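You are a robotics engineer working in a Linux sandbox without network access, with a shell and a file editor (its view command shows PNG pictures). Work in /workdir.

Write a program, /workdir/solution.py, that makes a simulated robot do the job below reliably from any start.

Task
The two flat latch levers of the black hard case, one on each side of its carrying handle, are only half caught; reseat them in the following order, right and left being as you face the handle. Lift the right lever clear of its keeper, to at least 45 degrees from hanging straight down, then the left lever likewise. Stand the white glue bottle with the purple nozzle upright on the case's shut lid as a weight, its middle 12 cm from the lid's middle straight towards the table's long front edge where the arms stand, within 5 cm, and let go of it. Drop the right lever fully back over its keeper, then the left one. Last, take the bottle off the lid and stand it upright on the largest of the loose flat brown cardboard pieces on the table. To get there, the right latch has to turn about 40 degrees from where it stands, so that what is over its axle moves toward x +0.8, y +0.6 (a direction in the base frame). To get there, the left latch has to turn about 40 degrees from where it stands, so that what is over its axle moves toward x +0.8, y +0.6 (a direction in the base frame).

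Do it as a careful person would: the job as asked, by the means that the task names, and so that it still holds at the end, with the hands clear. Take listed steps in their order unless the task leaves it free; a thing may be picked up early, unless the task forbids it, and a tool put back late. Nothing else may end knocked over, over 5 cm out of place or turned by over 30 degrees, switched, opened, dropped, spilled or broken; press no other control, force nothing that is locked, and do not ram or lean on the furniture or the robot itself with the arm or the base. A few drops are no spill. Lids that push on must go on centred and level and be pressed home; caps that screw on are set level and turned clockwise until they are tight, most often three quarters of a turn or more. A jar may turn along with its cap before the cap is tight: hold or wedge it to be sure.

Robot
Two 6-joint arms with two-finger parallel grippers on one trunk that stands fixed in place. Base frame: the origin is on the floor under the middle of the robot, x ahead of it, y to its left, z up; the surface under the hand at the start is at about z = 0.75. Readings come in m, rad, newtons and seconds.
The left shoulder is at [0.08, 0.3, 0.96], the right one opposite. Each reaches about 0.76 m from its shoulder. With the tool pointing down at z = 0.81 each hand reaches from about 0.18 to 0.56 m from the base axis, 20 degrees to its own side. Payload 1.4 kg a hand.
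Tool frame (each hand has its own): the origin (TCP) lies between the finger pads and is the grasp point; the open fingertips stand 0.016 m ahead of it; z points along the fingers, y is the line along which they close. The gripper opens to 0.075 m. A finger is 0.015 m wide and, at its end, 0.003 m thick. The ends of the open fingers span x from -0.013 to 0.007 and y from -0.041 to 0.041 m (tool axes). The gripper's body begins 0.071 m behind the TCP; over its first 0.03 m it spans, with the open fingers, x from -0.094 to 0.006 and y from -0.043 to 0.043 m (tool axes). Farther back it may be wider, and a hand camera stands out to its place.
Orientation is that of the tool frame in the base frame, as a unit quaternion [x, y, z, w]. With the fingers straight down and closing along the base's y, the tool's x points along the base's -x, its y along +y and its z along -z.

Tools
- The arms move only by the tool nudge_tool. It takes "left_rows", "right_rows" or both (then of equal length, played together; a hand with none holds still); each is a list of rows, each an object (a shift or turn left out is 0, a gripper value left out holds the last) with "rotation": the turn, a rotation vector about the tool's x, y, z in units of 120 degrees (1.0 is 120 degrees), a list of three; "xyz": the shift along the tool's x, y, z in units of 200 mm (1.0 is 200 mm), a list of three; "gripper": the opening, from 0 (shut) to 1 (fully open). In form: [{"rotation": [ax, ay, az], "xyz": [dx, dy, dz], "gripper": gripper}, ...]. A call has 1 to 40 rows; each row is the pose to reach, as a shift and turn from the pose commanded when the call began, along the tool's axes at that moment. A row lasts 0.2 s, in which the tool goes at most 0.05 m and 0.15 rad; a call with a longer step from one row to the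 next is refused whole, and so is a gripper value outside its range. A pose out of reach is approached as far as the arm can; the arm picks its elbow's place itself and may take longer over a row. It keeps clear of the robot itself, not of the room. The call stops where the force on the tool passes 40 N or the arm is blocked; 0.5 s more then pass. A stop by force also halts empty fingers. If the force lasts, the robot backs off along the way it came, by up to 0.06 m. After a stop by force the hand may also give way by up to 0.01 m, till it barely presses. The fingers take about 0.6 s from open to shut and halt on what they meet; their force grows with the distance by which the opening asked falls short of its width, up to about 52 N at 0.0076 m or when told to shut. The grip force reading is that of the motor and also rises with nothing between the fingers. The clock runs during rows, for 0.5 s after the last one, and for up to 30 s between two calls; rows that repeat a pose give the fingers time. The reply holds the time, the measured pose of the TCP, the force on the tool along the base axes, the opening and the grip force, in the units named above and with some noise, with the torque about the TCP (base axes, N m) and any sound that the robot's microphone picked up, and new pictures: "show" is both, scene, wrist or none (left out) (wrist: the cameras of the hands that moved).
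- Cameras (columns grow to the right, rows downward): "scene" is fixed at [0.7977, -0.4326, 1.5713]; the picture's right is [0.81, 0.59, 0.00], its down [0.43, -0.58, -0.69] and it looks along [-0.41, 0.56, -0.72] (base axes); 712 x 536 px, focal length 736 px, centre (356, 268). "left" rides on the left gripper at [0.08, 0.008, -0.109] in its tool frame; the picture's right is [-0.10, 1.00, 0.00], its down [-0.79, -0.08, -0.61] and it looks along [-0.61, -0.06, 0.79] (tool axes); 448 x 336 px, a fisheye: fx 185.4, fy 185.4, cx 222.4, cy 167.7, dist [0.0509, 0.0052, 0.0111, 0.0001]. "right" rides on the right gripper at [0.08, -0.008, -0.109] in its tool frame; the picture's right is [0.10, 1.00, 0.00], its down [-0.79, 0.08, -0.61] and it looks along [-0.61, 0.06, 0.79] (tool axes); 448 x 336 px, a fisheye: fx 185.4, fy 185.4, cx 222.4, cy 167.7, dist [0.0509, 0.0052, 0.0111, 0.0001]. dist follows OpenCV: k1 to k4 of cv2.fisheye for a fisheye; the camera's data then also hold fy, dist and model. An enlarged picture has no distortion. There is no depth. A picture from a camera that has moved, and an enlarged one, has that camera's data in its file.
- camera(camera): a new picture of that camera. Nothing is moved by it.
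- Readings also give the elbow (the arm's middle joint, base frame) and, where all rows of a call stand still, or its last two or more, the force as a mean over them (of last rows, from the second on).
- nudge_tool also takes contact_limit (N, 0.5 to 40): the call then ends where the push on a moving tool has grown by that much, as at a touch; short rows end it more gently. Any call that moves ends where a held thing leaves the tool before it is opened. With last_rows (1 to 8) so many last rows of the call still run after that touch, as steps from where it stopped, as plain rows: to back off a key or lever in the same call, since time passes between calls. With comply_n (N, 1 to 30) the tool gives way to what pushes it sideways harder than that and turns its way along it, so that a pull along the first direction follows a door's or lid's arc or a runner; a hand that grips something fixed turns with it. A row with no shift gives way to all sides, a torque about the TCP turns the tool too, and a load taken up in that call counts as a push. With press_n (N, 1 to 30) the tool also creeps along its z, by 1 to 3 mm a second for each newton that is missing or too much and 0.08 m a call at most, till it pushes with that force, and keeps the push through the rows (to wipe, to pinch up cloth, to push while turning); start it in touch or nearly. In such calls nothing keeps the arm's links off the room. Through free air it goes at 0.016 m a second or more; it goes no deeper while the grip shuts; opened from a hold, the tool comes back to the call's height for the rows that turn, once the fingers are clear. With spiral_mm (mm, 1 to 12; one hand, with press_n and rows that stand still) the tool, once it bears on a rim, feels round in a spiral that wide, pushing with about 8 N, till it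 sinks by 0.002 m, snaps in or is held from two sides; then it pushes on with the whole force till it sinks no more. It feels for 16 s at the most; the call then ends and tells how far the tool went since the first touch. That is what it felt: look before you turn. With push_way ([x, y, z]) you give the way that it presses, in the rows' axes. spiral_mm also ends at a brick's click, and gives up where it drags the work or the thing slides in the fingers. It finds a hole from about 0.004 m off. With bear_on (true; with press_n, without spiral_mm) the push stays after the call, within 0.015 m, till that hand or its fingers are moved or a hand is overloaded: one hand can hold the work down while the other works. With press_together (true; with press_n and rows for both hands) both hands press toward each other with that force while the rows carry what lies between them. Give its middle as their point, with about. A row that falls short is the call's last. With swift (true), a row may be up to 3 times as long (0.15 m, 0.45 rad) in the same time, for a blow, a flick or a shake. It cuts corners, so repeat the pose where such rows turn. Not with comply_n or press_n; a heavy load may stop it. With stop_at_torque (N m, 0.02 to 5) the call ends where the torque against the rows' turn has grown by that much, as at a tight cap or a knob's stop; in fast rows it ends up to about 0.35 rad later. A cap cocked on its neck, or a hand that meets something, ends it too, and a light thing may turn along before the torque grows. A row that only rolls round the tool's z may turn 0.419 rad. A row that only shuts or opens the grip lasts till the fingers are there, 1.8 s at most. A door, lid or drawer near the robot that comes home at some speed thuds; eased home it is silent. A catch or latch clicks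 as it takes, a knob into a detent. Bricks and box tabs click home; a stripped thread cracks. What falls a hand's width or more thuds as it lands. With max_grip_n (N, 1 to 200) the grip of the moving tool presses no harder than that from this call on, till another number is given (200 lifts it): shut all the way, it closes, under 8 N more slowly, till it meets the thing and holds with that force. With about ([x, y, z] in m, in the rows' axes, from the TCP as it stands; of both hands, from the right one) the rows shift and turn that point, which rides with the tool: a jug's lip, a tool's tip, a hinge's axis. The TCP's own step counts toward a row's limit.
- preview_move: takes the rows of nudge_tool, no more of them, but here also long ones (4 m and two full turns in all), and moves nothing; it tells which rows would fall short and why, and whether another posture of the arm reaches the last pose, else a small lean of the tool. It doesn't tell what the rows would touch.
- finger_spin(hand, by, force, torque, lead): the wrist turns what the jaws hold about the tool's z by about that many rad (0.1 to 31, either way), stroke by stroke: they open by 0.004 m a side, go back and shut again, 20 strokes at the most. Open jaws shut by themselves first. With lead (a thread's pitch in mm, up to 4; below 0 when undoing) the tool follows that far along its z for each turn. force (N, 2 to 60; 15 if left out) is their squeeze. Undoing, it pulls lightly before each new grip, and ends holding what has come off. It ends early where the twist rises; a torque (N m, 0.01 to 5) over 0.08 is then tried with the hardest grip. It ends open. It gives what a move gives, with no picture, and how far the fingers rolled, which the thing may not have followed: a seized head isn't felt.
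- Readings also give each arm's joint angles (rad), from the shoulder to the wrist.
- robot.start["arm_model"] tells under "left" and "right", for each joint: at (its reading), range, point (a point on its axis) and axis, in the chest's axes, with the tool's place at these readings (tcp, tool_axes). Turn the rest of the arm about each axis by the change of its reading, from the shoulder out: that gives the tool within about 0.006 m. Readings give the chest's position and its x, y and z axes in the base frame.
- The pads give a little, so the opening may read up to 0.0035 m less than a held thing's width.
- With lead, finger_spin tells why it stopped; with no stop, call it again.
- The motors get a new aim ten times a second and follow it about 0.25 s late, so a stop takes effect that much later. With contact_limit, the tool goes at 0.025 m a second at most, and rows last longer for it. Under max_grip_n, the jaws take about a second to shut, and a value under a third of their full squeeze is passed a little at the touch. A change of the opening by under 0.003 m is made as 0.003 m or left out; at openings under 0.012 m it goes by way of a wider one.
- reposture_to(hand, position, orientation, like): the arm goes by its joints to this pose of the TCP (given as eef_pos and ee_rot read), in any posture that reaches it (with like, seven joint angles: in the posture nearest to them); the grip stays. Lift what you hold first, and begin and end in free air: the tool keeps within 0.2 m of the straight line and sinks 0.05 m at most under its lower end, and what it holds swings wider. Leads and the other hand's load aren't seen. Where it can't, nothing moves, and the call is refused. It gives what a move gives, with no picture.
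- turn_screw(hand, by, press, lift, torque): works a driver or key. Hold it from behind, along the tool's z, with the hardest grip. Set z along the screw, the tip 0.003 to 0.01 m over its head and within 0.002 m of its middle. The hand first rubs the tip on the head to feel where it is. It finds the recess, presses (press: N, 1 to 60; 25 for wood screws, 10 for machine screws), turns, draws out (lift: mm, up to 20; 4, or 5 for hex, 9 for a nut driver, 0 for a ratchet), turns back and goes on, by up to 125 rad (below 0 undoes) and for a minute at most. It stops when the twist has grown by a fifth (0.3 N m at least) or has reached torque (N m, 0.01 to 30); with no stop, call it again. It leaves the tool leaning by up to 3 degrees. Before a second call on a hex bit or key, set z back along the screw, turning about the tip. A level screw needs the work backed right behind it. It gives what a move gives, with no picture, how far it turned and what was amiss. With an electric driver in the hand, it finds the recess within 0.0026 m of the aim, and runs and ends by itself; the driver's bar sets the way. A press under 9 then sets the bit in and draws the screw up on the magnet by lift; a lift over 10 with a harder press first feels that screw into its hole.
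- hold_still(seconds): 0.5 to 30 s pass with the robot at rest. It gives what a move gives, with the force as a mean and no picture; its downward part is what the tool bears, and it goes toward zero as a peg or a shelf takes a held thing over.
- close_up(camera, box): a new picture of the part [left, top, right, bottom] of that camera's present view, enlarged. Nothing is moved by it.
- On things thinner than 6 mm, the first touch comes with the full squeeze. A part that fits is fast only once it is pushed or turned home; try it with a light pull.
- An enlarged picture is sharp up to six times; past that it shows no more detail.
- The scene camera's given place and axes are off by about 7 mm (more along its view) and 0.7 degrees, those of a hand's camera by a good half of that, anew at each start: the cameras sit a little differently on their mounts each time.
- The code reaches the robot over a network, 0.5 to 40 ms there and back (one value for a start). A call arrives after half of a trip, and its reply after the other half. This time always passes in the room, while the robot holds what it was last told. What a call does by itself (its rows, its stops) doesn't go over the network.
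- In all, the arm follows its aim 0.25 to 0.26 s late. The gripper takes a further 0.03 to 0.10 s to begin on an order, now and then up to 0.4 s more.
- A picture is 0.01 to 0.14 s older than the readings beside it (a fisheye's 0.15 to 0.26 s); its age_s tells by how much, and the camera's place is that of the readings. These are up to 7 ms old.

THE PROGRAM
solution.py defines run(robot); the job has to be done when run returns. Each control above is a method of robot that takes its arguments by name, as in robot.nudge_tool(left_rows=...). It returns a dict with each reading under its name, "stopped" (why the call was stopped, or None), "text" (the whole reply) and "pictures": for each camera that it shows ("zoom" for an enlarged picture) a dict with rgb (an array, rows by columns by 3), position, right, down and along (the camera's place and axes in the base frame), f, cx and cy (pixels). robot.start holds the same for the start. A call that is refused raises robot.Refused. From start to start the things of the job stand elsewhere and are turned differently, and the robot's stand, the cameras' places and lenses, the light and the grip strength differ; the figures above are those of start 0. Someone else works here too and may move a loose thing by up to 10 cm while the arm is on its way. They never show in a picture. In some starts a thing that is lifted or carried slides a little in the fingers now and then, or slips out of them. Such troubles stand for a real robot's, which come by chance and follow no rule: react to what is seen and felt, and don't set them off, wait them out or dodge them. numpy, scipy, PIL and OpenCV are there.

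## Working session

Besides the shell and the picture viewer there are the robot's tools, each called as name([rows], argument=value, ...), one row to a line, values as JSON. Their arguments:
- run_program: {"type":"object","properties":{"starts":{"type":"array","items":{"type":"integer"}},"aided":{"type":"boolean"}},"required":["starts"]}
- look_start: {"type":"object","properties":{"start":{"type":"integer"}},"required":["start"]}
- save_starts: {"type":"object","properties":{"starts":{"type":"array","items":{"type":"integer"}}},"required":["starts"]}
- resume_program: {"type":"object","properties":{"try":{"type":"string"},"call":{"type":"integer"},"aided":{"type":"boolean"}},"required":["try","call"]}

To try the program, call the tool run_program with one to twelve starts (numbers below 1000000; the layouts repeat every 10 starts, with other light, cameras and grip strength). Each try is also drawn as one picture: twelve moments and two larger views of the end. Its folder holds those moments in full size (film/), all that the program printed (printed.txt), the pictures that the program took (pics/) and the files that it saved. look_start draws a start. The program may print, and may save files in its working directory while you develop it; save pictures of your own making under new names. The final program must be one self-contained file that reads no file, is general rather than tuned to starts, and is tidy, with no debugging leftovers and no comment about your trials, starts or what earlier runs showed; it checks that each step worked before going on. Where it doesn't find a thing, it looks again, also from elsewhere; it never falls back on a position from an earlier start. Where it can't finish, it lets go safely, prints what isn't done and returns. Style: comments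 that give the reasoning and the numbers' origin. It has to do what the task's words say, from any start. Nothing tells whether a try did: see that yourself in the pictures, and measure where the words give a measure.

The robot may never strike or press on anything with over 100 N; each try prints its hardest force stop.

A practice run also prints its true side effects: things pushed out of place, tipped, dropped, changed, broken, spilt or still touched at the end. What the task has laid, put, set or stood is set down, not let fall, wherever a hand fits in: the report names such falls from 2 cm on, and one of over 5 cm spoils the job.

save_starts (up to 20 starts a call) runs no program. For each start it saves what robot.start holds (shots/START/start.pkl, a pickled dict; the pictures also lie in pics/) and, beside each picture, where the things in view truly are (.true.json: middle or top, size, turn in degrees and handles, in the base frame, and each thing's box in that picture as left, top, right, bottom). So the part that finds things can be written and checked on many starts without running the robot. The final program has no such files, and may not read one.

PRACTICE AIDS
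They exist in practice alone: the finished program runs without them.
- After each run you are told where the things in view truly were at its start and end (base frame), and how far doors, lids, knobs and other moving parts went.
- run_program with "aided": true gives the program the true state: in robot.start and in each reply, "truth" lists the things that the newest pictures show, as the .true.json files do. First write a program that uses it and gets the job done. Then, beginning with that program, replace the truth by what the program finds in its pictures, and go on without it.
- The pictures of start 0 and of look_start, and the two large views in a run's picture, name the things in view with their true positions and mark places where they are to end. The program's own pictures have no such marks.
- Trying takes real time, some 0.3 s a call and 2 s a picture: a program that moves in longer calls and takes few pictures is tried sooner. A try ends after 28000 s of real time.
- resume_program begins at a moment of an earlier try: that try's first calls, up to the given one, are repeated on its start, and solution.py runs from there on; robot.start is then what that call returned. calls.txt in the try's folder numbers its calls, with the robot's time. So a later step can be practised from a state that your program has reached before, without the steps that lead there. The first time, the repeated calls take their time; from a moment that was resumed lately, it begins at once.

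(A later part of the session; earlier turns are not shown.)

```bash
cd /workdir; ls; ls runs | tail -5; cat runs/014_start3/trace.txt | cut -c1-220; wc -l src/*.py
```

```text
dev
pics
runs
shots
solution.py
src
start0
view
013_start15
013_start21
013_start25
013_start6
014_start3
      TRUTH [19.6, 19.6, 0.4] [0.466, -0.081, 0.837] 88.0 0 [0.407, 0.131, 0.751] [0.769, 0.142, 0.898]
   mount right True [ 6.6 -2.7 -7.3]
   mount left True [-0.1 -0.5 -1. ]
   [2] best_of 1.09 [444.8 -83.4 749.7] up 1.0
   [3] best_of 1.10 [444.8 -82.8 748.7] up 1.0
   survey case [597.  44. 750.] 34 bottle [445. -83. 750.] 87 sheet [381. 133. 753.] -1
>> meet_case t 2.5 call 6
  l #7 t 10.1 p [452.  85. 879.] nose [-81.4 115.9 122.5] lag [ 1.9 -1.3  5. ] F [0.8, -0.7, 2.5] w 0.075 0.1  
   [4] front 0.70 [31.9 -4.7  4.1]
   bias left [-30.5   3.4  -1.5] [-0.1  1.8 -3.6]
   lever 22
>> lift_lever right t 10.1 call 8
  l #9 t 16.7 p [210. 504. 999.] nose [-50.6 600.7 234.8] lag [0.7 1.2 0.1] F [1.6, -1.0, 0.3] w 0.075 0.1  
   survey case [597.  44. 750.] 34 bottle [445. -83. 750.] 87 sheet [380. 134. 753.] -1
  r #11 t 22.4 p [ 597.  -98. 1005.] nose [ -66.4 -116.4  248.9] lag [-1.3 -3.5  2.6] F [-11.8, -3.5, -4.3] w 0.075 0.1  
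   survey case [597.  44. 750.] 34 bottle [445. -83. 750.] 87 sheet [380. 134. 753.] -1
  r #13 t 24.6 p [ 594. -100.  874.] nose [ -69.1 -116.7  117.3] lag [ 0.2 -1.6  8. ] F [0.1, -0.4, 2.6] w 0.075 0.0  
   [7] front 0.61 [  8.5   5.8 -13.2]
   bias right [-38.1  -4.1  11.1] [-1.  -0.3 -0.7]
   lever 24
  r #15 t 26.5 p [623. -80. 853.] nose [ -34.3 -116.8   96.4] lag [-0.4 -2.   8. ] F [-9.8, -2.6, 1.9] w 0.05 0.0  
  r #16 t 27.2 p [624. -80. 849.] nose [ -33.3 -117.4   92.7] lag [-0.6 -0.9  6.5] F [-3.7, -1.8, 1.3] w 0.05 0.0  
   [8] front 0.65 [0.2 2.5 2.1]
   bias right [-38.   -7.    8.8] [-1.4 -0.6 -1. ]
   lever 22
  r #18 t 29.2 p [640. -69. 851.] nose [ -14.  -117.8   94.4] lag [ 2.1 -1.4  6.2] F [-11.8, -4.2, 1.2] w 0.05 0.0  
  r #19 t 29.9 p [639. -69. 851.] nose [ -14.8 -116.9   94.5] lag [ 2.1 -2.3 -2.9] F [5.6, 1.0, -1.6] w 0.05 0.1  
  r #20 t 32.7 p [638. -68. 849.] nose [ -15.2 -115.6   93.2] lag [ 1.  -1.5 -4.2] F [3.0, 1.1, 0.9] w 0.0281 6.3  
      TRUTH [35.5, 19.6, 0.4] [0.466, -0.081, 0.837] 88.0 0 [0.407, 0.131, 0.751] [0.769, 0.142, 0.898]
  r #21 t 34.0 p [631. -77. 856.] nose [ -26.1 -118.7  100.3] lag [ -1.1  -0.5 -16.2] F [3.3, 1.9, -2.5] w 0.0279 5.9  
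      TRUTH [54.0, 19.6, 0.5] [0.466, -0.081, 0.837] 88.0 0 [0.407, 0.131, 0.751] [0.769, 0.142, 0.899]
  r #22 t 35.3 p [623. -81. 868.] nose [ -34.9 -117.7  111.4] lag [ -5.3  -4.5 -26. ] F [1.3, 0.8, -2.7] w 0.0281 6.3  
   felt 58.8
      TRUTH [54.1, 19.6, 0.5] [0.466, -0.081, 0.837] 88.0 0 [0.407, 0.131, 0.751] [0.769, 0.142, 0.898]
  r #23 t 36.0 p [623. -81. 867.] nose [ -35.1 -117.4  110.5] lag [-0.4  0.1 -0.9] F [2.0, 0.3, -0.4] w 0.0281 6.3  
      TRUTH [54.1, 19.6, 0.4] [0.466, -0.081, 0.837] 88.0 0 [0.407, 0.131, 0.751] [0.769, 0.142, 0.898]
  r #24 t 36.9 p [623. -81. 867.] nose [ -35.  -117.   110.4] lag [-0.5  0.5 -1. ] F [-0.7, -0.8, -0.4] w 0.0451 0.0  
  r #25 t 37.9 p [596. -97. 872.] nose [ -66.1 -115.5  115.4] lag [ 0.1  1.7 -7. ] F [7.6, 2.9, 0.0] w 0.0451 0.0  
  r #26 t 39.6 p [596. -96. 871.] nose [ -66.1 -114.3  114.7] lag [-0.6  2.7 -7.7] F [-0.3, 0.3, -0.8] w 0.075 0.0  
   [9] front 0.62 [-0.3 -3.8  0.4]
   bias right [-37.7  -2.6   9.1] [-1.1 -0.1 -0.6]
   lever 54
>> lift_lever left t 39.6 call 27
  r #28 t 46.8 p [ 200. -504. 1009.] nose [-637.2 -232.4  244.7] lag [ 1.9 -2.7 -0.3] F [2.2, -2.3, 1.3] w 0.075 0.0  
   survey case [597.  44. 750.] 34 bottle [445. -83. 750.] 87 sheet [378. 133. 753.] -1
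  l #30 t 52.1 p [ 463.   94. 1006.] nose [-66.9 117.7 249.4] lag [-1.6  2.   3.4] F [-4.3, 4.7, -2.1] w 0.075 0.0  
   survey case [597.  44. 750.] 34 bottle [445. -83. 750.] 87 sheet [379. 133. 753.] 0
  l #32 t 54.4 p [463.  95. 875.] nose [-66.5 117.9 118.5] lag [ 0.5 -1.1  6.4] F [0.9, -3.2, 1.1] w 0.075 0.0  
   [12] front 0.67 [-0.4  2.1 -0.9]
   bias left [-29.8   2.    0.6] [ 0.2  2.6 -3.2]
   lever 26
  l #34 t 56.2 p [490. 115. 848.] nose [-33.1 119.1  91.6] lag [0.3 0.1 6.2] F [-1.4, 0.7, 1.9] w 0.05 0.1  
  l #35 t 56.9 p [492. 111. 851.] nose [-33.3 115.4  94.3] lag [-3.4  3.  -3.7] F [0.6, 0.0, -1.4] w 0.05 0.1  
   [13] front 0.69 [ 0.9 -0.8  3.7]
   bias left [-30.9   3.   -3. ] [ 0.5  2.8 -3.3]
   lever 24
  l #37 t 58.9 p [506. 123. 851.] nose [-15.3 116.6  95.2] lag [-2.7  0.7  5.1] F [-3.2, 1.4, 0.6] w 0.05 0.0  
  l #38 t 59.6 p [507. 121. 849.] nose [-15.3 115.1  92.9] lag [-1.7 -0.1  3.4] F [-3.7, 2.8, 1.3] w 0.05 0.1  
      TRUTH [54.0, 18.8, 0.4] [0.466, -0.081, 0.837] 88.0 0 [0.407, 0.131, 0.751] [0.769, 0.142, 0.898]
  l #39 t 62.4 p [506. 124. 849.] nose [-14.1 117.9  92.9] lag [-2.3  2.8  3.3] F [-0.7, -0.8, 2.6] w 0.0281 6.2  
      TRUTH [54.0, 36.4, 0.5] [0.466, -0.081, 0.837] 88.0 0 [0.407, 0.131, 0.751] [0.769, 0.142, 0.898]
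  l #40 t 63.7 p [497. 116. 857.] nose [-26.5 116.8 101. ] lag [  1.5   2.  -10. ] F [2.1, 0.7, -3.0] w 0.0281 6.3  
      TRUTH [54.0, 59.6, 0.5] [0.466, -0.081, 0.837] 88.0 0 [0.407, 0.131, 0.751] [0.769, 0.142, 0.898]
  l #41 t 65.0 p [489. 111. 873.] nose [-36.2 116.7 116.5] lag [ -7.1   2.8 -18.8] F [-0.9, 0.8, -4.3] w 0.0281 6.0  
   felt 66.8
      TRUTH [54.0, 60.5, 0.5] [0.466, -0.081, 0.837] 88.0 0 [0.407, 0.131, 0.751] [0.769, 0.142, 0.898]
  l #42 t 65.7 p [489. 111. 872.] nose [-36.  117.2 116.1] lag [-0.1  0.5 -0.4] F [-4.5, 4.4, -0.2] w 0.0281 5.8  
      TRUTH [54.0, 60.5, 0.4] [0.466, -0.081, 0.837] 88.0 0 [0.407, 0.131, 0.751] [0.769, 0.142, 0.898]
  l #43 t 66.6 p [488. 111. 873.] nose [-36.7 116.8 116.4] lag [-0.5 -0.2 -0.1] F [-3.4, 2.3, 0.3] w 0.0451 0.0  
  l #44 t 67.5 p [462.  93. 871.] nose [-67.9 117.3 114.9] lag [ 0.4 -1.  -6.2] F [1.9, -0.5, -2.0] w 0.0451 0.1  
  l #45 t 68.5 p [461.  95. 871.] nose [-68.1 118.9 114.3] lag [-0.6  0.1 -6.8] F [1.2, -0.1, -1.6] w 0.075 0.1  
   [14] front 0.67 [-0.6 -0.5 -1.2]
   bias left [-30.3   2.9  -2.6] [ 0.2  2.1 -3.3]
   lever 58
>> stand_bottle t 68.5 call 46
   survey case [597.  44. 750.] 34 bottle [445. -83. 750.] 87 sheet [384. 136. 753.] 0
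>> take_bottle left t 68.5 call 47
  l #48 t 76.9 p [ 435.   -7. 1000.] nose [-169.    37.3  243.9] lag [-1.1  0.8  2.6] F [-6.9, 1.9, -1.5] w 0.075 0.1  
   survey case [597.  44. 750.] 34 bottle [445. -83. 750.] 87 sheet [381. 133. 753.] 3
  l #50 t 79.2 p [434.  -8. 873.] nose [-170.3   36.8  117.1] lag [ 2.5 -0.5  7.6] F [0.2, 0.1, 1.9] w 0.075 0.1  
   [17] bottle 0.75 [ -0.4 -19.1  -5.4] lean [-0.9 -2.9]
   [17] bottle 0.75 [0.5 0.2 0.3] lean [-1.  -3.5]
   bias left [-28.2  29.5  -3.4] [ 0.8 -1.2 -4.5]
  l #52 t 81.4 p [438. -40. 854.] nose [-185.7    7.9   97.4] lag [-1.4  2.3  5.4] F [-4.0, 3.1, 1.3] w 0.075 0.0  
   [18] bottle 0.66 [-2.9 -3.1  8.5] lean [ 0.3 -1. ]
   [18] bottle 0.68 [ 0.4 -4.6  1.8] lean [ 0.3 -1.2]
   bias left [-26.1  39.3 -14.8] [ 0.7 -2.5 -4.5]
      TRUTH [54.0, 60.5, 0.4] [0.469, -0.09, 0.84] 88.0 6 [0.407, 0.131, 0.751] [0.769, 0.142, 0.898]
  l #54 t 83.5 p [449. -89. 832.] nose [-203.9  -38.5   75.6] lag [ 3.8  1.  11.3] F [-5.0, 3.7, 1.9] w 0.075 0.2  
      TRUTH [54.0, 60.5, 0.4] [0.469, -0.092, 0.84] 88.0 8 [0.407, 0.131, 0.751] [0.769, 0.142, 0.898]
  l #55 t 84.2 p [447. -90. 828.] nose [-206.3  -38.6   72.4] lag [ 5.8 -1.8 13.8] F [0.0, 1.8, 2.9] w 0.075 0.1  
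      TRUTH [54.0, 60.5, 0.4] [0.469, -0.094, 0.84] 90.0 8 [0.407, 0.131, 0.751] [0.769, 0.142, 0.898]
  l #56 t 86.5 p [447. -91. 826.] nose [-206.5  -38.7   70.1] lag [ 5.6 -2.  11.6] F [-3.0, 3.9, 2.0] w 0.0386 28.3  
      TRUTH [54.0, 60.5, 0.4] [0.465, -0.08, 0.838] 89.0 2 [0.407, 0.131, 0.751] [0.769, 0.142, 0.898]
  l #57 t 88.7 p [456. -96. 877.] nose [-202.5  -48.3  121.6] lag [0. 0. 0.] F [2.3, -3.2, 1.1] w 0.015 0.2 stopped in row 5 (left hand): the held thing left the tool; the commanded pose is now the measured one ['stopped
!! Setback in 'stand the bottle on the lid': the left arm was stopped: stopped in row 5 (left hand): the held thing left the tool; the commanded pose is now the measured one
>> withdraw t 88.7 call 57
      TRUTH [54.0, 60.5, 0.4] [0.455, -0.027, 0.841] 90.0 4 [0.407, 0.131, 0.751] [0.769, 0.142, 0.898]
  l #58 t 89.8 p [443. -44. 878.] nose [-183.1    1.5  121.9] lag [ -2.9   5.6 -23.8] F [5.2, -4.1, -3.8] w 0.0061 51.2  
      TRUTH [54.0, 60.5, 0.4] [0.447, -0.021, 0.838] 89.0 3 [0.407, 0.131, 0.751] [0.769, 0.142, 0.898]
  l #59 t 90.9 p [446. -47. 893.] nose [-183.1   -2.3  137.8] lag [-0.8  2.6 -8.4] F [2.5, -2.0, -0.6] w 0.075 0.2  
      TRUTH [54.0, 60.5, 0.4] [0.452, -0.021, 0.837] 89.0 0 [0.407, 0.131, 0.751] [0.769, 0.142, 0.898]
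  l #60 t 92.0 p [438. -11. 910.] nose [-168.6   31.3  154.2] lag [ 0.6 -1.1 -4.2] F [3.8, -3.1, -0.2] w 0.075 0.1  
      TRUTH [54.0, 60.5, 0.4] [0.452, -0.021, 0.838] 89.0 0 [0.407, 0.131, 0.751] [0.769, 0.142, 0.898]
   [19] best_of 1.03 [429.8 -22.8 750.9] up 1.0
      TRUTH [54.0, 60.5, 0.4] [0.452, -0.021, 0.837] 89.0 0 [0.407, 0.131, 0.751] [0.769, 0.142, 0.898]
   [20] best_of 1.05 [430.3 -23.  751.2] up 1.0
   survey case [597.  44. 750.] 34 bottle [430. -22. 750.] 87 sheet [385. 137. 753.] -2
  l #63 t 100.0 p [213. 539. 986.] nose [-26.9 628.3 222.1] lag [ 1.  -0.8  0.2] F [1.3, 1.7, 1.4] w 0.075 0.0  
   survey case [597.  44. 750.] 34 bottle [430. -22. 750.] 87 sheet [380. 137. 753.] -2
>> stand_bottle t 100.8 call 65
   survey case [597.  44. 750.] 34 bottle [430. -22. 750.] 87 sheet [381. 138. 753.] -1
>> take_bottle left t 100.8 call 66
  l #67 t 108.8 p [ 420.   53. 1000.] nose [-147.5   95.5  243.8] lag [-1.6  3.4  0.7] F [-3.5, 1.0, -0.6] w 0.075 0.1  
   survey case [597.  44. 750.] 34 bottle [430. -22. 750.] 87 sheet [380. 137. 753.] -1
  l #69 t 111.0 p [419.  55. 872.] nose [-147.3   97.7  115.2] lag [0.5 1.  6. ] F [-0.3, 0.1, 2.4] w 0.075 0.1  
   [24] bottle 0.73 [  4.7  16.9 -14.6] lean [-0.1 -4.3]
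   [24] bottle 0.75 [-0.1  2.5 -0.1] lean [-0.1 -4.9]
   bias left [-30.5  31.3  -5.5] [ 1.  -7.3 -5.1]
  l #71 t 112.8 p [422.  21. 851.] nose [-164.2   67.1   95. ] lag [-2.4  2.1  2.6] F [-4.9, 1.9, 1.5] w 0.075 0.1  
   [25] bottle 0.70 [ -7.2 -10.7   7. ] lean [1.6 2. ]
   [25] bottle 0.72 [ 0.6 -0.3  0.2] lean [1.3 1.8]
   bias left [-26.1  39.4 -11.2] [ 0.2 -5.7 -3.8]
      TRUTH [54.0, 60.5, 0.4] [0.455, -0.032, 0.84] 89.0 8 [0.407, 0.131, 0.751] [0.769, 0.142, 0.898]
  l #73 t 115.1 p [434. -27. 831.] nose [-181.9   21.1   74.7] lag [1.2 2.7 8.5] F [-4.5, 4.5, 2.6] w 0.075 0.0  
      TRUTH [54.0, 60.5, 0.4] [0.455, -0.034, 0.84] 89.0 9 [0.407, 0.131, 0.751] [0.769, 0.142, 0.898]
  l #74 t 115.8 p [432. -28. 828.] nose [-183.4   21.3   71.8] lag [ 5.7 -0.1 12.6] F [0.2, 0.2, 2.7] w 0.075 0.0  
      TRUTH [54.0, 60.5, 0.4] [0.454, -0.037, 0.841] 96.0 10 [0.407, 0.131, 0.751] [0.769, 0.142, 0.898]
  l #75 t 118.1 p [432. -28. 825.] nose [-183.6   21.3   68.7] lag [ 5.5 -0.2  9.5] F [-2.9, 1.5, 2.1] w 0.0386 27.4  
      TRUTH [54.0, 60.5, 0.4] [0.452, -0.036, 0.868] 96.0 10 [0.407, 0.131, 0.751] [0.769, 0.142, 0.898]
  l #76 t 119.6 p [432. -27. 854.] nose [-183.3   22.3   98.1] lag [ -8.5   8.5 -26.2] F [0.8, -1.2, -3.9] w 0.0386 27.4  
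>> put_bottle left t 119.6 call 76
      TRUTH [54.0, 60.5, 0.4] [0.474, -0.032, 0.837] 98.0 0 [0.407, 0.131, 0.751] [0.769, 0.142, 0.898]
  l #77 t 122.8 p [436. -31. 942.] nose [-181.7   16.5  186. ] lag [0. 0. 0.] F [-0.2, 0.5, -0.4] w 0.0 31.8 stopped in row 7 (left hand): the held thing left the tool; the commanded pose is now the measured one ['stoppe
!! Setback in 'stand the bottle on the lid': the left arm was stopped: stopped in row 7 (left hand): the held thing left the tool; the commanded pose is now the measured one
>> withdraw t 122.8 call 77
  l #78 t 124.0 p [430.  12. 962.] nose [-162.7   55.7  206.6] lag [ 2.3 -2.8 -4.6] F [5.3, -3.4, 0.8] w 0.0 31.9  
  l #79 t 125.0 p [427.  13. 961.] nose [-164.3   57.8  205. ] lag [-0.1 -1.9 -6.2] F [4.1, -2.2, 0.9] w 0.0748 0.1  
  l #80 t 126.2 p [422.  47. 977.] nose [-149.1   89.1  221.1] lag [ 2.4 -2.5 -4.3] F [3.6, -3.5, 0.2] w 0.0748 0.1  
   [26] best_of 1.06 [452.9 -34.9 752.6] up 1.0
   [27] best_of 1.08 [454.5 -35.6 753.5] up 1.0
   survey case [597.  44. 750.] 34 bottle [452. -33. 750.] 93 sheet [382. 134. 753.] 0
  l #83 t 134.5 p [213. 539. 989.] nose [-26.  628.8 225.1] lag [ 1.2 -0.7 -0.8] F [1.2, -0.7, -1.3] w 0.0748 0.2  
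   survey case [597.  44. 750.] 34 bottle [452. -33. 750.] 93 sheet [381. 135. 753.] 1
>> stand_bottle t 135.2 call 85
   survey case [597.  44. 750.] 34 bottle [452. -33. 750.] 93 sheet [381. 133. 753.] 2
>> take_bottle left t 135.2 call 86
  l #87 t 142.7 p [ 435.   41. 1000.] nose [-140.5   75.9  243.5] lag [-0.1  3.5  0.7] F [2.9, -0.2, 0.7] w 0.0748 0.0  
   survey case [597.  44. 750.] 34 bottle [452. -33. 750.] 93 sheet [382. 135. 753.] 0
  l #89 t 144.9 p [433.  42. 871.] nose [-141.4   77.7  115. ] lag [ 1.4 -0.2  6. ] F [0.8, 0.2, 2.4] w 0.0748 0.1  
   [31] bottle 0.85 [-1.7 33.9 -8.2] lean [ 1.6 -4.6]
   [31] bottle 0.88 [ 0.3  0.4 -0. ] lean [ 1.5 -4.9]
   bias left [-28.2  16.   -7.5] [ -0.2 -10.8  -3.6]
  l #91 t 146.6 p [442.   7. 853.] nose [-153.9   44.1   96.9] lag [-0.6  0.2  4.4] F [-6.1, 4.2, 0.7] w 0.0748 0.0  
   [32] bottle 0.78 [-2.7  6.  -0.6] lean [-0.4 -1.3]
   [32] bottle 0.78 [ 0.3 -0.7 -0.2] lean [-0.5 -1.1]
   bias left [-24.9  12.6  -7.3] [  0.2 -11.8  -4.2]
      TRUTH [54.0, 60.5, 0.4] [0.476, -0.033, 0.838] 98.0 2 [0.407, 0.131, 0.751] [0.769, 0.142, 0.898]
  l #93 t 148.6 p [456. -38. 826.] nose [-168.2   -1.2   69.8] lag [0.8 2.3 3.7] F [-7.8, 6.5, 1.5] w 0.0748 0.0  
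  l #94 t 149.3 p [456. -39. 827.] nose [-169.1   -1.8   70.4] lag [ 7.1 -1.7  6.1] F [2.2, -0.1, 0.7] w 0.0748 0.5  
      TRUTH [54.0, 60.5, 0.4] [0.475, -0.034, 0.839] 101.0 12 [0.407, 0.131, 0.751] [0.769, 0.142, 0.898]
  l #95 t 151.1 p [455. -39. 825.] nose [-169.5   -1.    69.1] lag [ 6.2 -1.3  4.9] F [1.4, -1.1, 1.5] w 0.0478 29.4  
      TRUTH [54.0, 60.5, 0.4] [0.474, -0.034, 0.866] 101.0 12 [0.407, 0.131, 0.751] [0.769, 0.142, 0.898]
  l #96 t 152.3 p [454. -38. 854.] nose [-169.8   -0.3   97.2] lag [ -9.3   7.8 -27.4] F [-2.7, 2.0, -5.1] w 0.0478 29.2  
>> put_bottle left t 152.3 call 96
!! Setback in 'stand the bottle on the lid': the left hand cannot stand the bottle there
>> withdraw t 152.3 call 96
>> set_down left t 152.3 call 96
      TRUTH [54.0, 60.5, 0.4] [0.473, -0.033, 0.839] 101.0 12 [0.407, 0.131, 0.751] [0.769, 0.142, 0.898]
  l #97 t 154.4 p [453. -38. 826.] nose [-170.1    0.8   69.4] lag [-6.4  6.  -6.8] F [0.4, -0.7, 0.6] w 0.0478 29.1  
      TRUTH [54.0, 60.5, 0.4] [0.474, -0.034, 0.839] 101.0 12 [0.407, 0.131, 0.751] [0.769, 0.142, 0.898]
  l #98 t 155.3 p [454. -38. 825.] nose [-170.     0.2   68.6] lag [ 1.9 -1.3 13.2] F [-2.1, 1.3, 3.4] w 0.0478 28.5  
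  l #99 t 156.0 p [454. -38. 826.] nose [-169.4   -0.1   69.6] lag [0.7 0.1 1. ] F [1.5, -1.1, -0.5] w 0.0478 28.3  
      TRUTH [54.0, 60.5, 0.4] [0.479, -0.032, 0.839] 101.0 15 [0.407, 0.131, 0.751] [0.769, 0.142, 0.898]
  l #100 t 156.9 p [454. -38. 826.] nose [-169.8    0.    69.2] lag [0.3 0.  0.6] F [2.9, -0.9, -0.3] w 0.0746 0.0  
      TRUTH [54.0, 60.5, 0.4] [0.454, -0.033, 0.837] 100.0 0 [0.407, 0.131, 0.751] [0.769, 0.142, 0.898]
  l #101 t 159.0 p [433.  41. 872.] nose [-142.1   77.3  115.8] lag [ 1.8 -1.8 -3. ] F [7.5, -4.7, -1.9] w 0.0746 0.0  
   [33] best_of 1.03 [433.5 -36.6 752.1] up 1.0
   [34] best_of 1.04 [434.9 -37.7 753.5] up 1.0
   survey case [597.  44. 750.] 34 bottle [432. -35. 750.] 94 sheet [384. 132. 753.] 0
  l #104 t 167.9 p [215. 513. 994.] nose [-38.2 606.6 231.9] lag [ 1.7 -0.2  1. ] F [2.0, 0.6, 1.4] w 0.0746 0.0  
   survey case [597.  44. 750.] 34 bottle [432. -35. 750.] 94 sheet [383. 136. 753.] -2
>> stand_bottle t 167.9 call 105
   survey case [597.  44. 750.] 34 bottle [432. -35. 750.] 94 sheet [381. 135. 753.] -3
>> take_bottle left t 167.9 call 106
  l #107 t 175.3 p [ 415.   40. 1000.] nose [-157.5   86.1  243.7] lag [-0.2  4.2  0.9] F [-4.3, 1.9, -2.0] w 0.0746 0.0  
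   survey case [597.  44. 750.] 34 bottle [432. -35. 750.] 94 sheet [383. 136. 753.] -2
  l #109 t 177.6 p [413.  40. 871.] nose [-159.3   87.9  114.9] lag [1.8 1.  5.1] F [0.3, -0.6, 2.1] w 0.0746 0.1  
   [38] bottle 0.92 [ 3.  -4.3  4.7] lean [0.7 0.1]
   [38] bottle 0.92 [0.1 0.7 0.1] lean [ 0.6 -0.2]
   bias left [-29.3  16.7 -12.7] [ -0.1 -12.1  -3.8]
  l #111 t 179.4 p [421.   7. 852.] nose [-171.6   55.6   95.5] lag [-3.4  2.8  1.5] F [-4.0, 3.9, 1.2] w 0.0746 0.0  
   [39] bottle 0.84 [-2.8  3.5 -4.5] lean [ 0.  -1.5]
   [39] bottle 0.84 [-0.2 -0.1 -0.1] lean [ 0.  -1.3]
   bias left [-26.4  15.8  -9. ] [  0.  -13.4  -4. ]
      TRUTH [54.0, 60.5, 0.4] [0.456, -0.036, 0.838] 100.0 2 [0.407, 0.131, 0.751] [0.769, 0.142, 0.898]
  l #113 t 181.4 p [433. -40. 828.] nose [-188.1   10.2   72.1] lag [-2.5  2.4  5.9] F [-4.6, 3.7, 1.0] w 0.0746 0.3  
      TRUTH [54.0, 60.5, 0.4] [0.458, -0.036, 0.838] 100.0 3 [0.407, 0.131, 0.751] [0.769, 0.142, 0.898]
  l #114 t 182.2 p [436. -40. 827.] nose [-185.9    8.8   71. ] lag [0.  0.1 8.6] F [0.6, 0.4, 0.1] w 0.0746 0.1  
      TRUTH [54.0, 60.5, 0.4] [0.458, -0.037, 0.839] 102.0 12 [0.407, 0.131, 0.751] [0.769, 0.142, 0.898]
  l #115 t 184.1 p [437. -40. 826.] nose [-184.8    7.9   70.2] lag [ 1.4 -0.   7.8] F [-0.2, 0.5, 2.9] w 0.0474 28.5  
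      TRUTH [54.0, 60.5, 0.4] [0.456, -0.038, 0.866] 102.0 12 [0.407, 0.131, 0.751] [0.769, 0.142, 0.898]
  l #116 t 185.5 p [437. -41. 855.] nose [-185.3    7.7   98.6] lag [ -8.9   7.1 -26.5] F [-0.6, 0.3, -5.0] w 0.0474 27.9  
>> put_bottle left t 185.5 call 116
!! Setback in 'stand the bottle on the lid': the left hand cannot stand the bottle there
>> withdraw t 185.5 call 116
>> set_down left t 185.5 call 116
      TRUTH [54.0, 60.5, 0.4] [0.456, -0.038, 0.84] 102.0 12 [0.407, 0.131, 0.751] [0.769, 0.142, 0.898]
  l #117 t 187.6 p [436. -41. 827.] nose [-185.6    7.7   71.1] lag [-5.7  5.3 -6. ] F [-0.3, 0.4, 0.0] w 0.0474 28.0  
      TRUTH [54.0, 60.5, 0.4] [0.457, -0.038, 0.839] 102.0 12 [0.407, 0.131, 0.751] [0.769, 0.142, 0.898]
  l #118 t 188.5 p [436. -41. 826.] nose [-185.5    7.7   70. ] lag [ 1.3 -2.7 13.8] F [-1.6, 1.2, 3.9] w 0.0474 28.8  
  l #119 t 189.2 p [437. -41. 827.] nose [-185.3    7.5   70.8] lag [ 0.2 -0.   0.7] F [2.6, -1.7, 0.4] w 0.0474 28.0  
      TRUTH [54.0, 60.5, 0.4] [0.462, -0.036, 0.839] 101.0 15 [0.407, 0.131, 0.751] [0.769, 0.142, 0.898]
  l #120 t 190.1 p [437. -41. 827.] nose [-184.9    7.6   70.6] lag [0.5 0.3 0.5] F [0.6, -0.4, -0.6] w 0.075 0.0  
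      TRUTH [54.0, 60.5, 0.4] [0.438, -0.037, 0.837] 102.0 0 [0.407, 0.131, 0.751] [0.769, 0.142, 0.898]
  l #121 t 192.2 p [415.  39. 871.] nose [-158.3   85.4  115.2] lag [ 1.5 -2.  -4.6] F [4.5, -2.5, -1.1] w 0.075 0.1  
   [40] best_of 1.04 [415.8 -40.2 752. ] up 1.0
   [41] best_of 1.07 [417.3 -40.6 752.1] up 1.0
   survey case [597.  44. 750.] 34 bottle [416. -39. 750.] 102 sheet [385. 137. 753.] 0
  l #124 t 201.1 p [213. 516. 992.] nose [-38.2 610.3 229.7] lag [ 0.9 -0.6  0.2] F [0.5, 1.4, 1.7] w 0.075 0.0  
   survey case [597.  44. 750.] 34 bottle [416. -39. 750.] 102 sheet [385. 137. 753.] 0
!! Not done: stand the bottle on the lid; drop the right lever; drop the left lever; stand the bottle on the cardboard
  105 src/a_geometry.py
  184 src/b_pictures.py
  328 src/c_things.py
  266 src/d_arm.py
  607 src/e_job.py
 1490 total
```

```bash
cd /workdir; cat src/d_arm.py
```

```text
# ---------------------------------------------------------------- the arms

OPEN = 0.075
# Boxes of the hand camera's picture: the widest one that enlarges well, which holds the fingers
# and what lies before them.
WIDE = [104, 30, 344, 270]
# A finger's outermost corner in the hand camera's view, in tool axes, and how far that lies
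# outside the pad's face.
FINGERTIP = np.array([0.006, 0, 0.0155])
FINGERTIP_OUT = 0.0022
# How far each joint stops short of its aim for friction (rad), and its stiffness (N m / rad),
# from comparing readings with commands. The third entry is no joint.
FRICTION = np.array([3, 11, 0, 8, 6, 8, 5.5]) * 1e-3
STIFFNESS = np.array([80, 80, 80, 15, 15, 15])
# Balls (x, y, z, radius, in tool axes) round the gripper's body, the wrist and the camera on its
# stalk, and round one finger with y counted from its pad.
HAND_BALLS = np.array([
    (-0.02, 0, -0.088, 0.03), (-0.065, 0, -0.088, 0.03), (-0.0435, 0, -0.125, 0.035),
    (-0.0435, 0, -0.165, 0.04), (-0.09, 0, -0.166, 0.045),
    (0.08, 0, -0.109, 0.018), (0.045, 0, -0.135, 0.012), (0.01, 0, -0.16, 0.012)])
FINGER_BALLS = np.array([(0, 0.002, 0.008, 0.01), (-0.015, 0.007, -0.025, 0.018),
                         (-0.028, 0.011, -0.06, 0.025)])
LINK_RADIUS = 0.042


class Joints:
    """An arm's kinematics, from the robot's own arm model."""
    MOVING = [0, 1, 3, 4, 5, 6]

    def __init__(self, start, side):
        model = start["arm_model"][side]
        chest = Pose(start["chest position"], np.array(start["chest axes"]).T)
        self.zero, self.range = np.array(model["at"]), np.array(model["range"])
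        self.points, self.axes = chest.at(model["point"]), np.array(model["axis"]) @ chest.R.T
        self.tool = chest @ Pose(model["tcp"], squared_up(np.array(model["tool_axes"]).T))

    def forward(self, q):
        """The tool's pose, and a point and the direction of each joint's axis."""
        link = Pose(np.zeros(3), np.eye(3))
        points, axes = [], []
        for j in self.MOVING:
            points.append(link.at(self.points[j]))
            axes.append(link.R @ unit(self.axes[j]))
            R = turn(axes[-1] * (q[j] - self.zero[j]))
            link = Pose(points[-1] - R @ points[-1], R) @ link
        return link @ self.tool, np.array(points), np.array(axes)

    def inverse(self, goal, seed=None):
        """Joint angles for a pose, and by how much they miss it (a radian counts as 0.2 m)."""
        if seed is None:
            seed = self.zero.copy()
            seed[0] = -np.radians(bearing(goal.p - self.points[0]))
            seed[4] = 0.2
        q = np.array(seed, float)
        for _ in range(40):
            tool, points, axes = self.forward(q)
            error = np.r_[goal.p - tool.p, 0.2 * turn_vector(goal.R @ tool.R.T)]
            if norm(error) < 1e-4:
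                break
            J = np.vstack([np.cross(axes, tool.p - points).T, 0.2 * axes.T])
            step = J.T @ np.linalg.solve(J @ J.T + 2e-4 * np.eye(6), error)
            q[self.MOVING] += step * min(1, 0.4 / np.abs(step).max())
            q = np.clip(q, *self.range.T)
        return q, norm(error)

    def slack(self, q):
        """How far (rad) the joints are from their stops, and the elbow from being straight."""
        to_stops = np.minimum(q - self.range[:, 0], self.range[:, 1] - q)[self.MOVING]
        return min(to_stops.min(), q[3] - 0.45)


class Arm:
    """One arm. Its poses are meant as the cameras see them: reading plus `shift` and `twist`."""

    def __init__(self, robot, side):
        self.robot, self.side, self.state = robot, side, robot.start
        self.joints = Joints(robot.start, side)
        self.shift, self.twist = np.zeros(3), np.eye(3)
        self.mount = np.zeros(3)  # how far the camera sits from its given place, in tool axes
        self.aim, self.aim_known = self.reading(), False
        x, y = (int(c) for c in View(robot.start["pictures"][side]).project(self.aim.at(FINGERTIP)))
        self.fingertip_box = [x - 80, y - 60, x + 80, y + 100]
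        self.clicked = False
        self.load = None  # the bottle's pose in the tool frame while it is held
        # Raised and swung outward, the arm hides nothing from the scene camera.
        outward = 1 if side == "left" else -1
        self.rest = Pose([0.24, 0.5 * outward, 1.0], tool_axes(52 * outward, 70))

    # -- where it is

    def reading(self):
        quaternion = self.state[self.side + "_ee_rot"]
        return Pose(self.state[self.side + "_eef_pos"], Rotation.from_quat(quaternion).as_matrix())

    def corrected(self, reading):
        return Pose(reading.p + self.shift, reading.R @ self.twist)

    def pose(self):
        return self.corrected(self.reading())

    def width(self):
        return self.state[self.side + "_width"]

    def angles(self):
        return self.joints.inverse(self.reading(), self.state[self.side + "_joint angles"])[0]

    def solve(self, goal, seed=None):
        return self.joints.inverse(Pose(goal.p - self.shift, goal.R @ self.twist.T), seed)

    def reaches(self, goal, seed=None):
        """Joint angles that reach a pose with 0.1 rad to spare, or None."""
        q, miss = self.solve(goal, seed)
        return q if miss < MM and self.joints.slack(q) > 0.1 else None

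    def balls(self, q, width=OPEN):
        """Centres and radii of balls that hold the hand and both links at these angles."""
        tool, points, _ = self.joints.forward(q)
        finger = FINGER_BALLS + [0, width / 2, 0, 0]
        hand = np.vstack([HAND_BALLS, finger, finger * [1, -1, 1, 1]])
        t = np.linspace(0, 1, 6)[:, None]
        links = np.vstack([points[k] + (points[k + 1] - points[k]) * t for k in (1, 2)])
        return (np.vstack([self.corrected(tool).at(hand[:, :3]), links + self.shift]),
                np.r_[hand[:, 3], np.full(len(links), LINK_RADIUS)])

    def correct(self, known, seen):
        """The hand's camera saw at `seen` what is known to be at `known`."""
        reading, true = self.reading(), known @ seen.inverse() @ self.pose()
        self.shift, self.twist = true.p - reading.p, reading.R.T @ true.R

    # -- moving

    def anchor(self, reading):
        """Go to a pose in free air by an absolute order.

        Rows count from the pose last commanded, which no reading tells; after this it is known.
        """
        self.state = self.robot.reposture_to(
            hand=self.side, position=reading.p.tolist(),
            orientation=Rotation.from_matrix(reading.R).as_quat().tolist(),
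            like=self.state[self.side + "_joint angles"])
        self.aim, self.aim_known = reading, True
        self._check_stop()

    def _check_stop(self):
        if self.state["stopped"]:
            self.aim, self.aim_known = self.reading(), False
            raise Setback(f"the {self.side} arm was stopped: {self.state['stopped']}")

    def play(self, aims, width=None, **options):
        """Command these poses one after the other, within nudge_tool's limits for rows and calls."""
        poses = [self.aim]
        for aim in aims:
            poses += poses[-1].steps_to(aim, 0.045, 0.14)
        for first in range(1, len(poses), 40):
            batch = poses[first:first + 40]
            rows = [{"xyz": (self.aim.local(pose.p) / 0.2).tolist(),
                     "rotation": (turn_vector(self.aim.R.T @ pose.R) / np.radians(120)).tolist()}
                    for pose in batch]
            if width is not None:
                rows[0]["gripper"] = min(width / OPEN, 1.0)
            self.state = self.robot.nudge_tool(**{self.side + "_rows": rows}, **options)
            self.aim = batch[-1]
            self.clicked |= any(line.startswith("heard") and "click" in line
                                for line in self.state["text"].splitlines())
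            self._check_stop()

    def follow(self, path, push=None, trim=0, **options):
        """Go through these joint angles, pushing with `push` (N; one force, or one for each step).

        The joints are soft, so each is aimed past its goal by what friction and the push take.
        Without a push given, a held bottle's weight is borne.
        """
        if push is None:
            push = UP * BOTTLE_WEIGHT * (self.load is not None)
        last, lead, aims = self.angles(), np.zeros(7), []
        for q, force in zip(path, np.broadcast_to(push, (len(path), 3))):
            moving = np.abs(q - last) > 0.002
            lead, last = np.where(moving, np.sign(q - last), lead), np.where(moving, q, last)
            tool, points, axes = self.joints.forward(q)
            aim = q + lead * FRICTION
            aim[Joints.MOVING] += np.cross(axes, tool.p - points) @ force / STIFFNESS
            aims.append(self.joints.forward(aim)[0].moved(trim))
        self.play(aims, **options)

    def path(self, poses):
        path = [self.angles()]
        for pose in poses:
            path.append(self.solve(pose, path[-1])[0])
        return path[1:]

    def line(self, goal, step=0.02, **options):
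        self.follow(self.path(self.pose().steps_to(goal, step, 0.08)), **options)

    def settle(self, goal, tries=3, **options):
        """Go straight to a pose, and again until the hand is within 2 mm of it.

        What is left over is added to the aim only by small amounts, as it may be due to a touch.
        """
        trim = np.zeros(3)
        for _ in range(tries):
            self.line(goal, trim=trim, **options)
            left = goal.p - self.pose().p
            if norm(left) < 0.002:
                break
            trim = trim + 0.7 * np.clip(left, -0.004, 0.004)

    def jaws(self, width, force=30):
        self.play([self.aim], width=width, max_grip_n=force)
        return self.width()

    # -- looking

    def look(self, box=None):
        if box is None:
            view = View(self.robot.camera(camera=self.side)["pictures"][self.side])
        else:
            view = View(self.robot.close_up(camera=self.side, box=box)["pictures"]["zoom"])
        tool = self.pose()
        view.pose = tool @ (self.reading().inverse() @ view.pose).moved(self.mount)
        half = self.width() / 2
        parts = [[(x, y, z) for x in (-0.094, 0.008) for y in (-0.052, 0.052) for z in (-0.069, -0.1)]]
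        finger = [(0.006, 0, 0.016), (0.006, 0.003, 0.016), (-0.004, 0, 0.016), (-0.004, 0.003, 0.016),
                  (0.007, 0, -0.07), (0.007, 0.022, -0.07), (-0.06, 0, -0.07), (-0.06, 0.022, -0.07),
                  (0.007, 0.022, -0.052), (-0.055, 0, -0.05)]
        parts += [[(x, side * (half + y), z) for x, y, z in finger] for side in (1, -1)]
        for part in map(np.array, parts):
            # Points between the corners too, as the fisheye bends straight edges.
            points = np.vstack([(part[:, None] * t + part * (1 - t)).reshape(-1, 3) for t in (0.25, 0.5)])
            view.hidden |= view.cover(tool.at(points)) > 0
        view.hidden = grown(view.hidden, 3)
        return view

    def find_mount(self):
        """Find the camera's true place on the hand from both fingertips, seen against the table."""
        offset = fingertip_offset(self.look(self.fingertip_box), self.pose(), self.width())
        if offset is not None:
            self.mount = self.mount + offset
        return offset is not None


def fingertip_offset(view, tool, width):
    """How far the camera must be moved (tool axes) to see both fingertips where they are, or None."""
    rgb = view.colours()
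    half = width / 2 + FINGERTIP_OUT
    size = int(view.f * 0.1)  # 14 mm at the fingertips' distance
    tips = []
    for side in (-1, 1):
        px = view.project(tool.at(FINGERTIP + [0, side * half, 0]))
        left, top = (max(0, int(c) - size) for c in px)
        window = rgb[top:top + 3 * size, left:left + 2 * size]
        # The fingers come in from below, greyer and darker than the table beyond them.
        table = np.log(window[..., 0] + 10) + 2 * warmth(window)
        finger = table < (np.median(table[:size // 2]) + np.percentile(table, 8)) / 2
        count, labels = cv2.connectedComponents(finger.astype(np.uint8))
        if not labels[-1].any():
            return None
        ys, xs = np.nonzero(labels == np.bincount(labels[-1], minlength=count)[1:].argmax() + 1)
        tips.append([left + xs[ys <= ys.min() + 2].mean(), top + ys.min() - 0.5])
    a, b = view.rays(tips) @ tool.R
    apart = np.array([0, 2 * half, 0])
    to_a, to_b = np.linalg.lstsq(np.column_stack([-a, b]), apart, rcond=None)[0]
    offset = FINGERTIP - (to_a * a + to_b * b) / 2 - tool.local(view.pose.p)
    # A mount is off by about 4 mm, and more along its view; both tips lie on the closing line.
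    return offset if norm(offset) < 0.022 and norm(to_b * b - to_a * a - apart) < 0.002 else None
```

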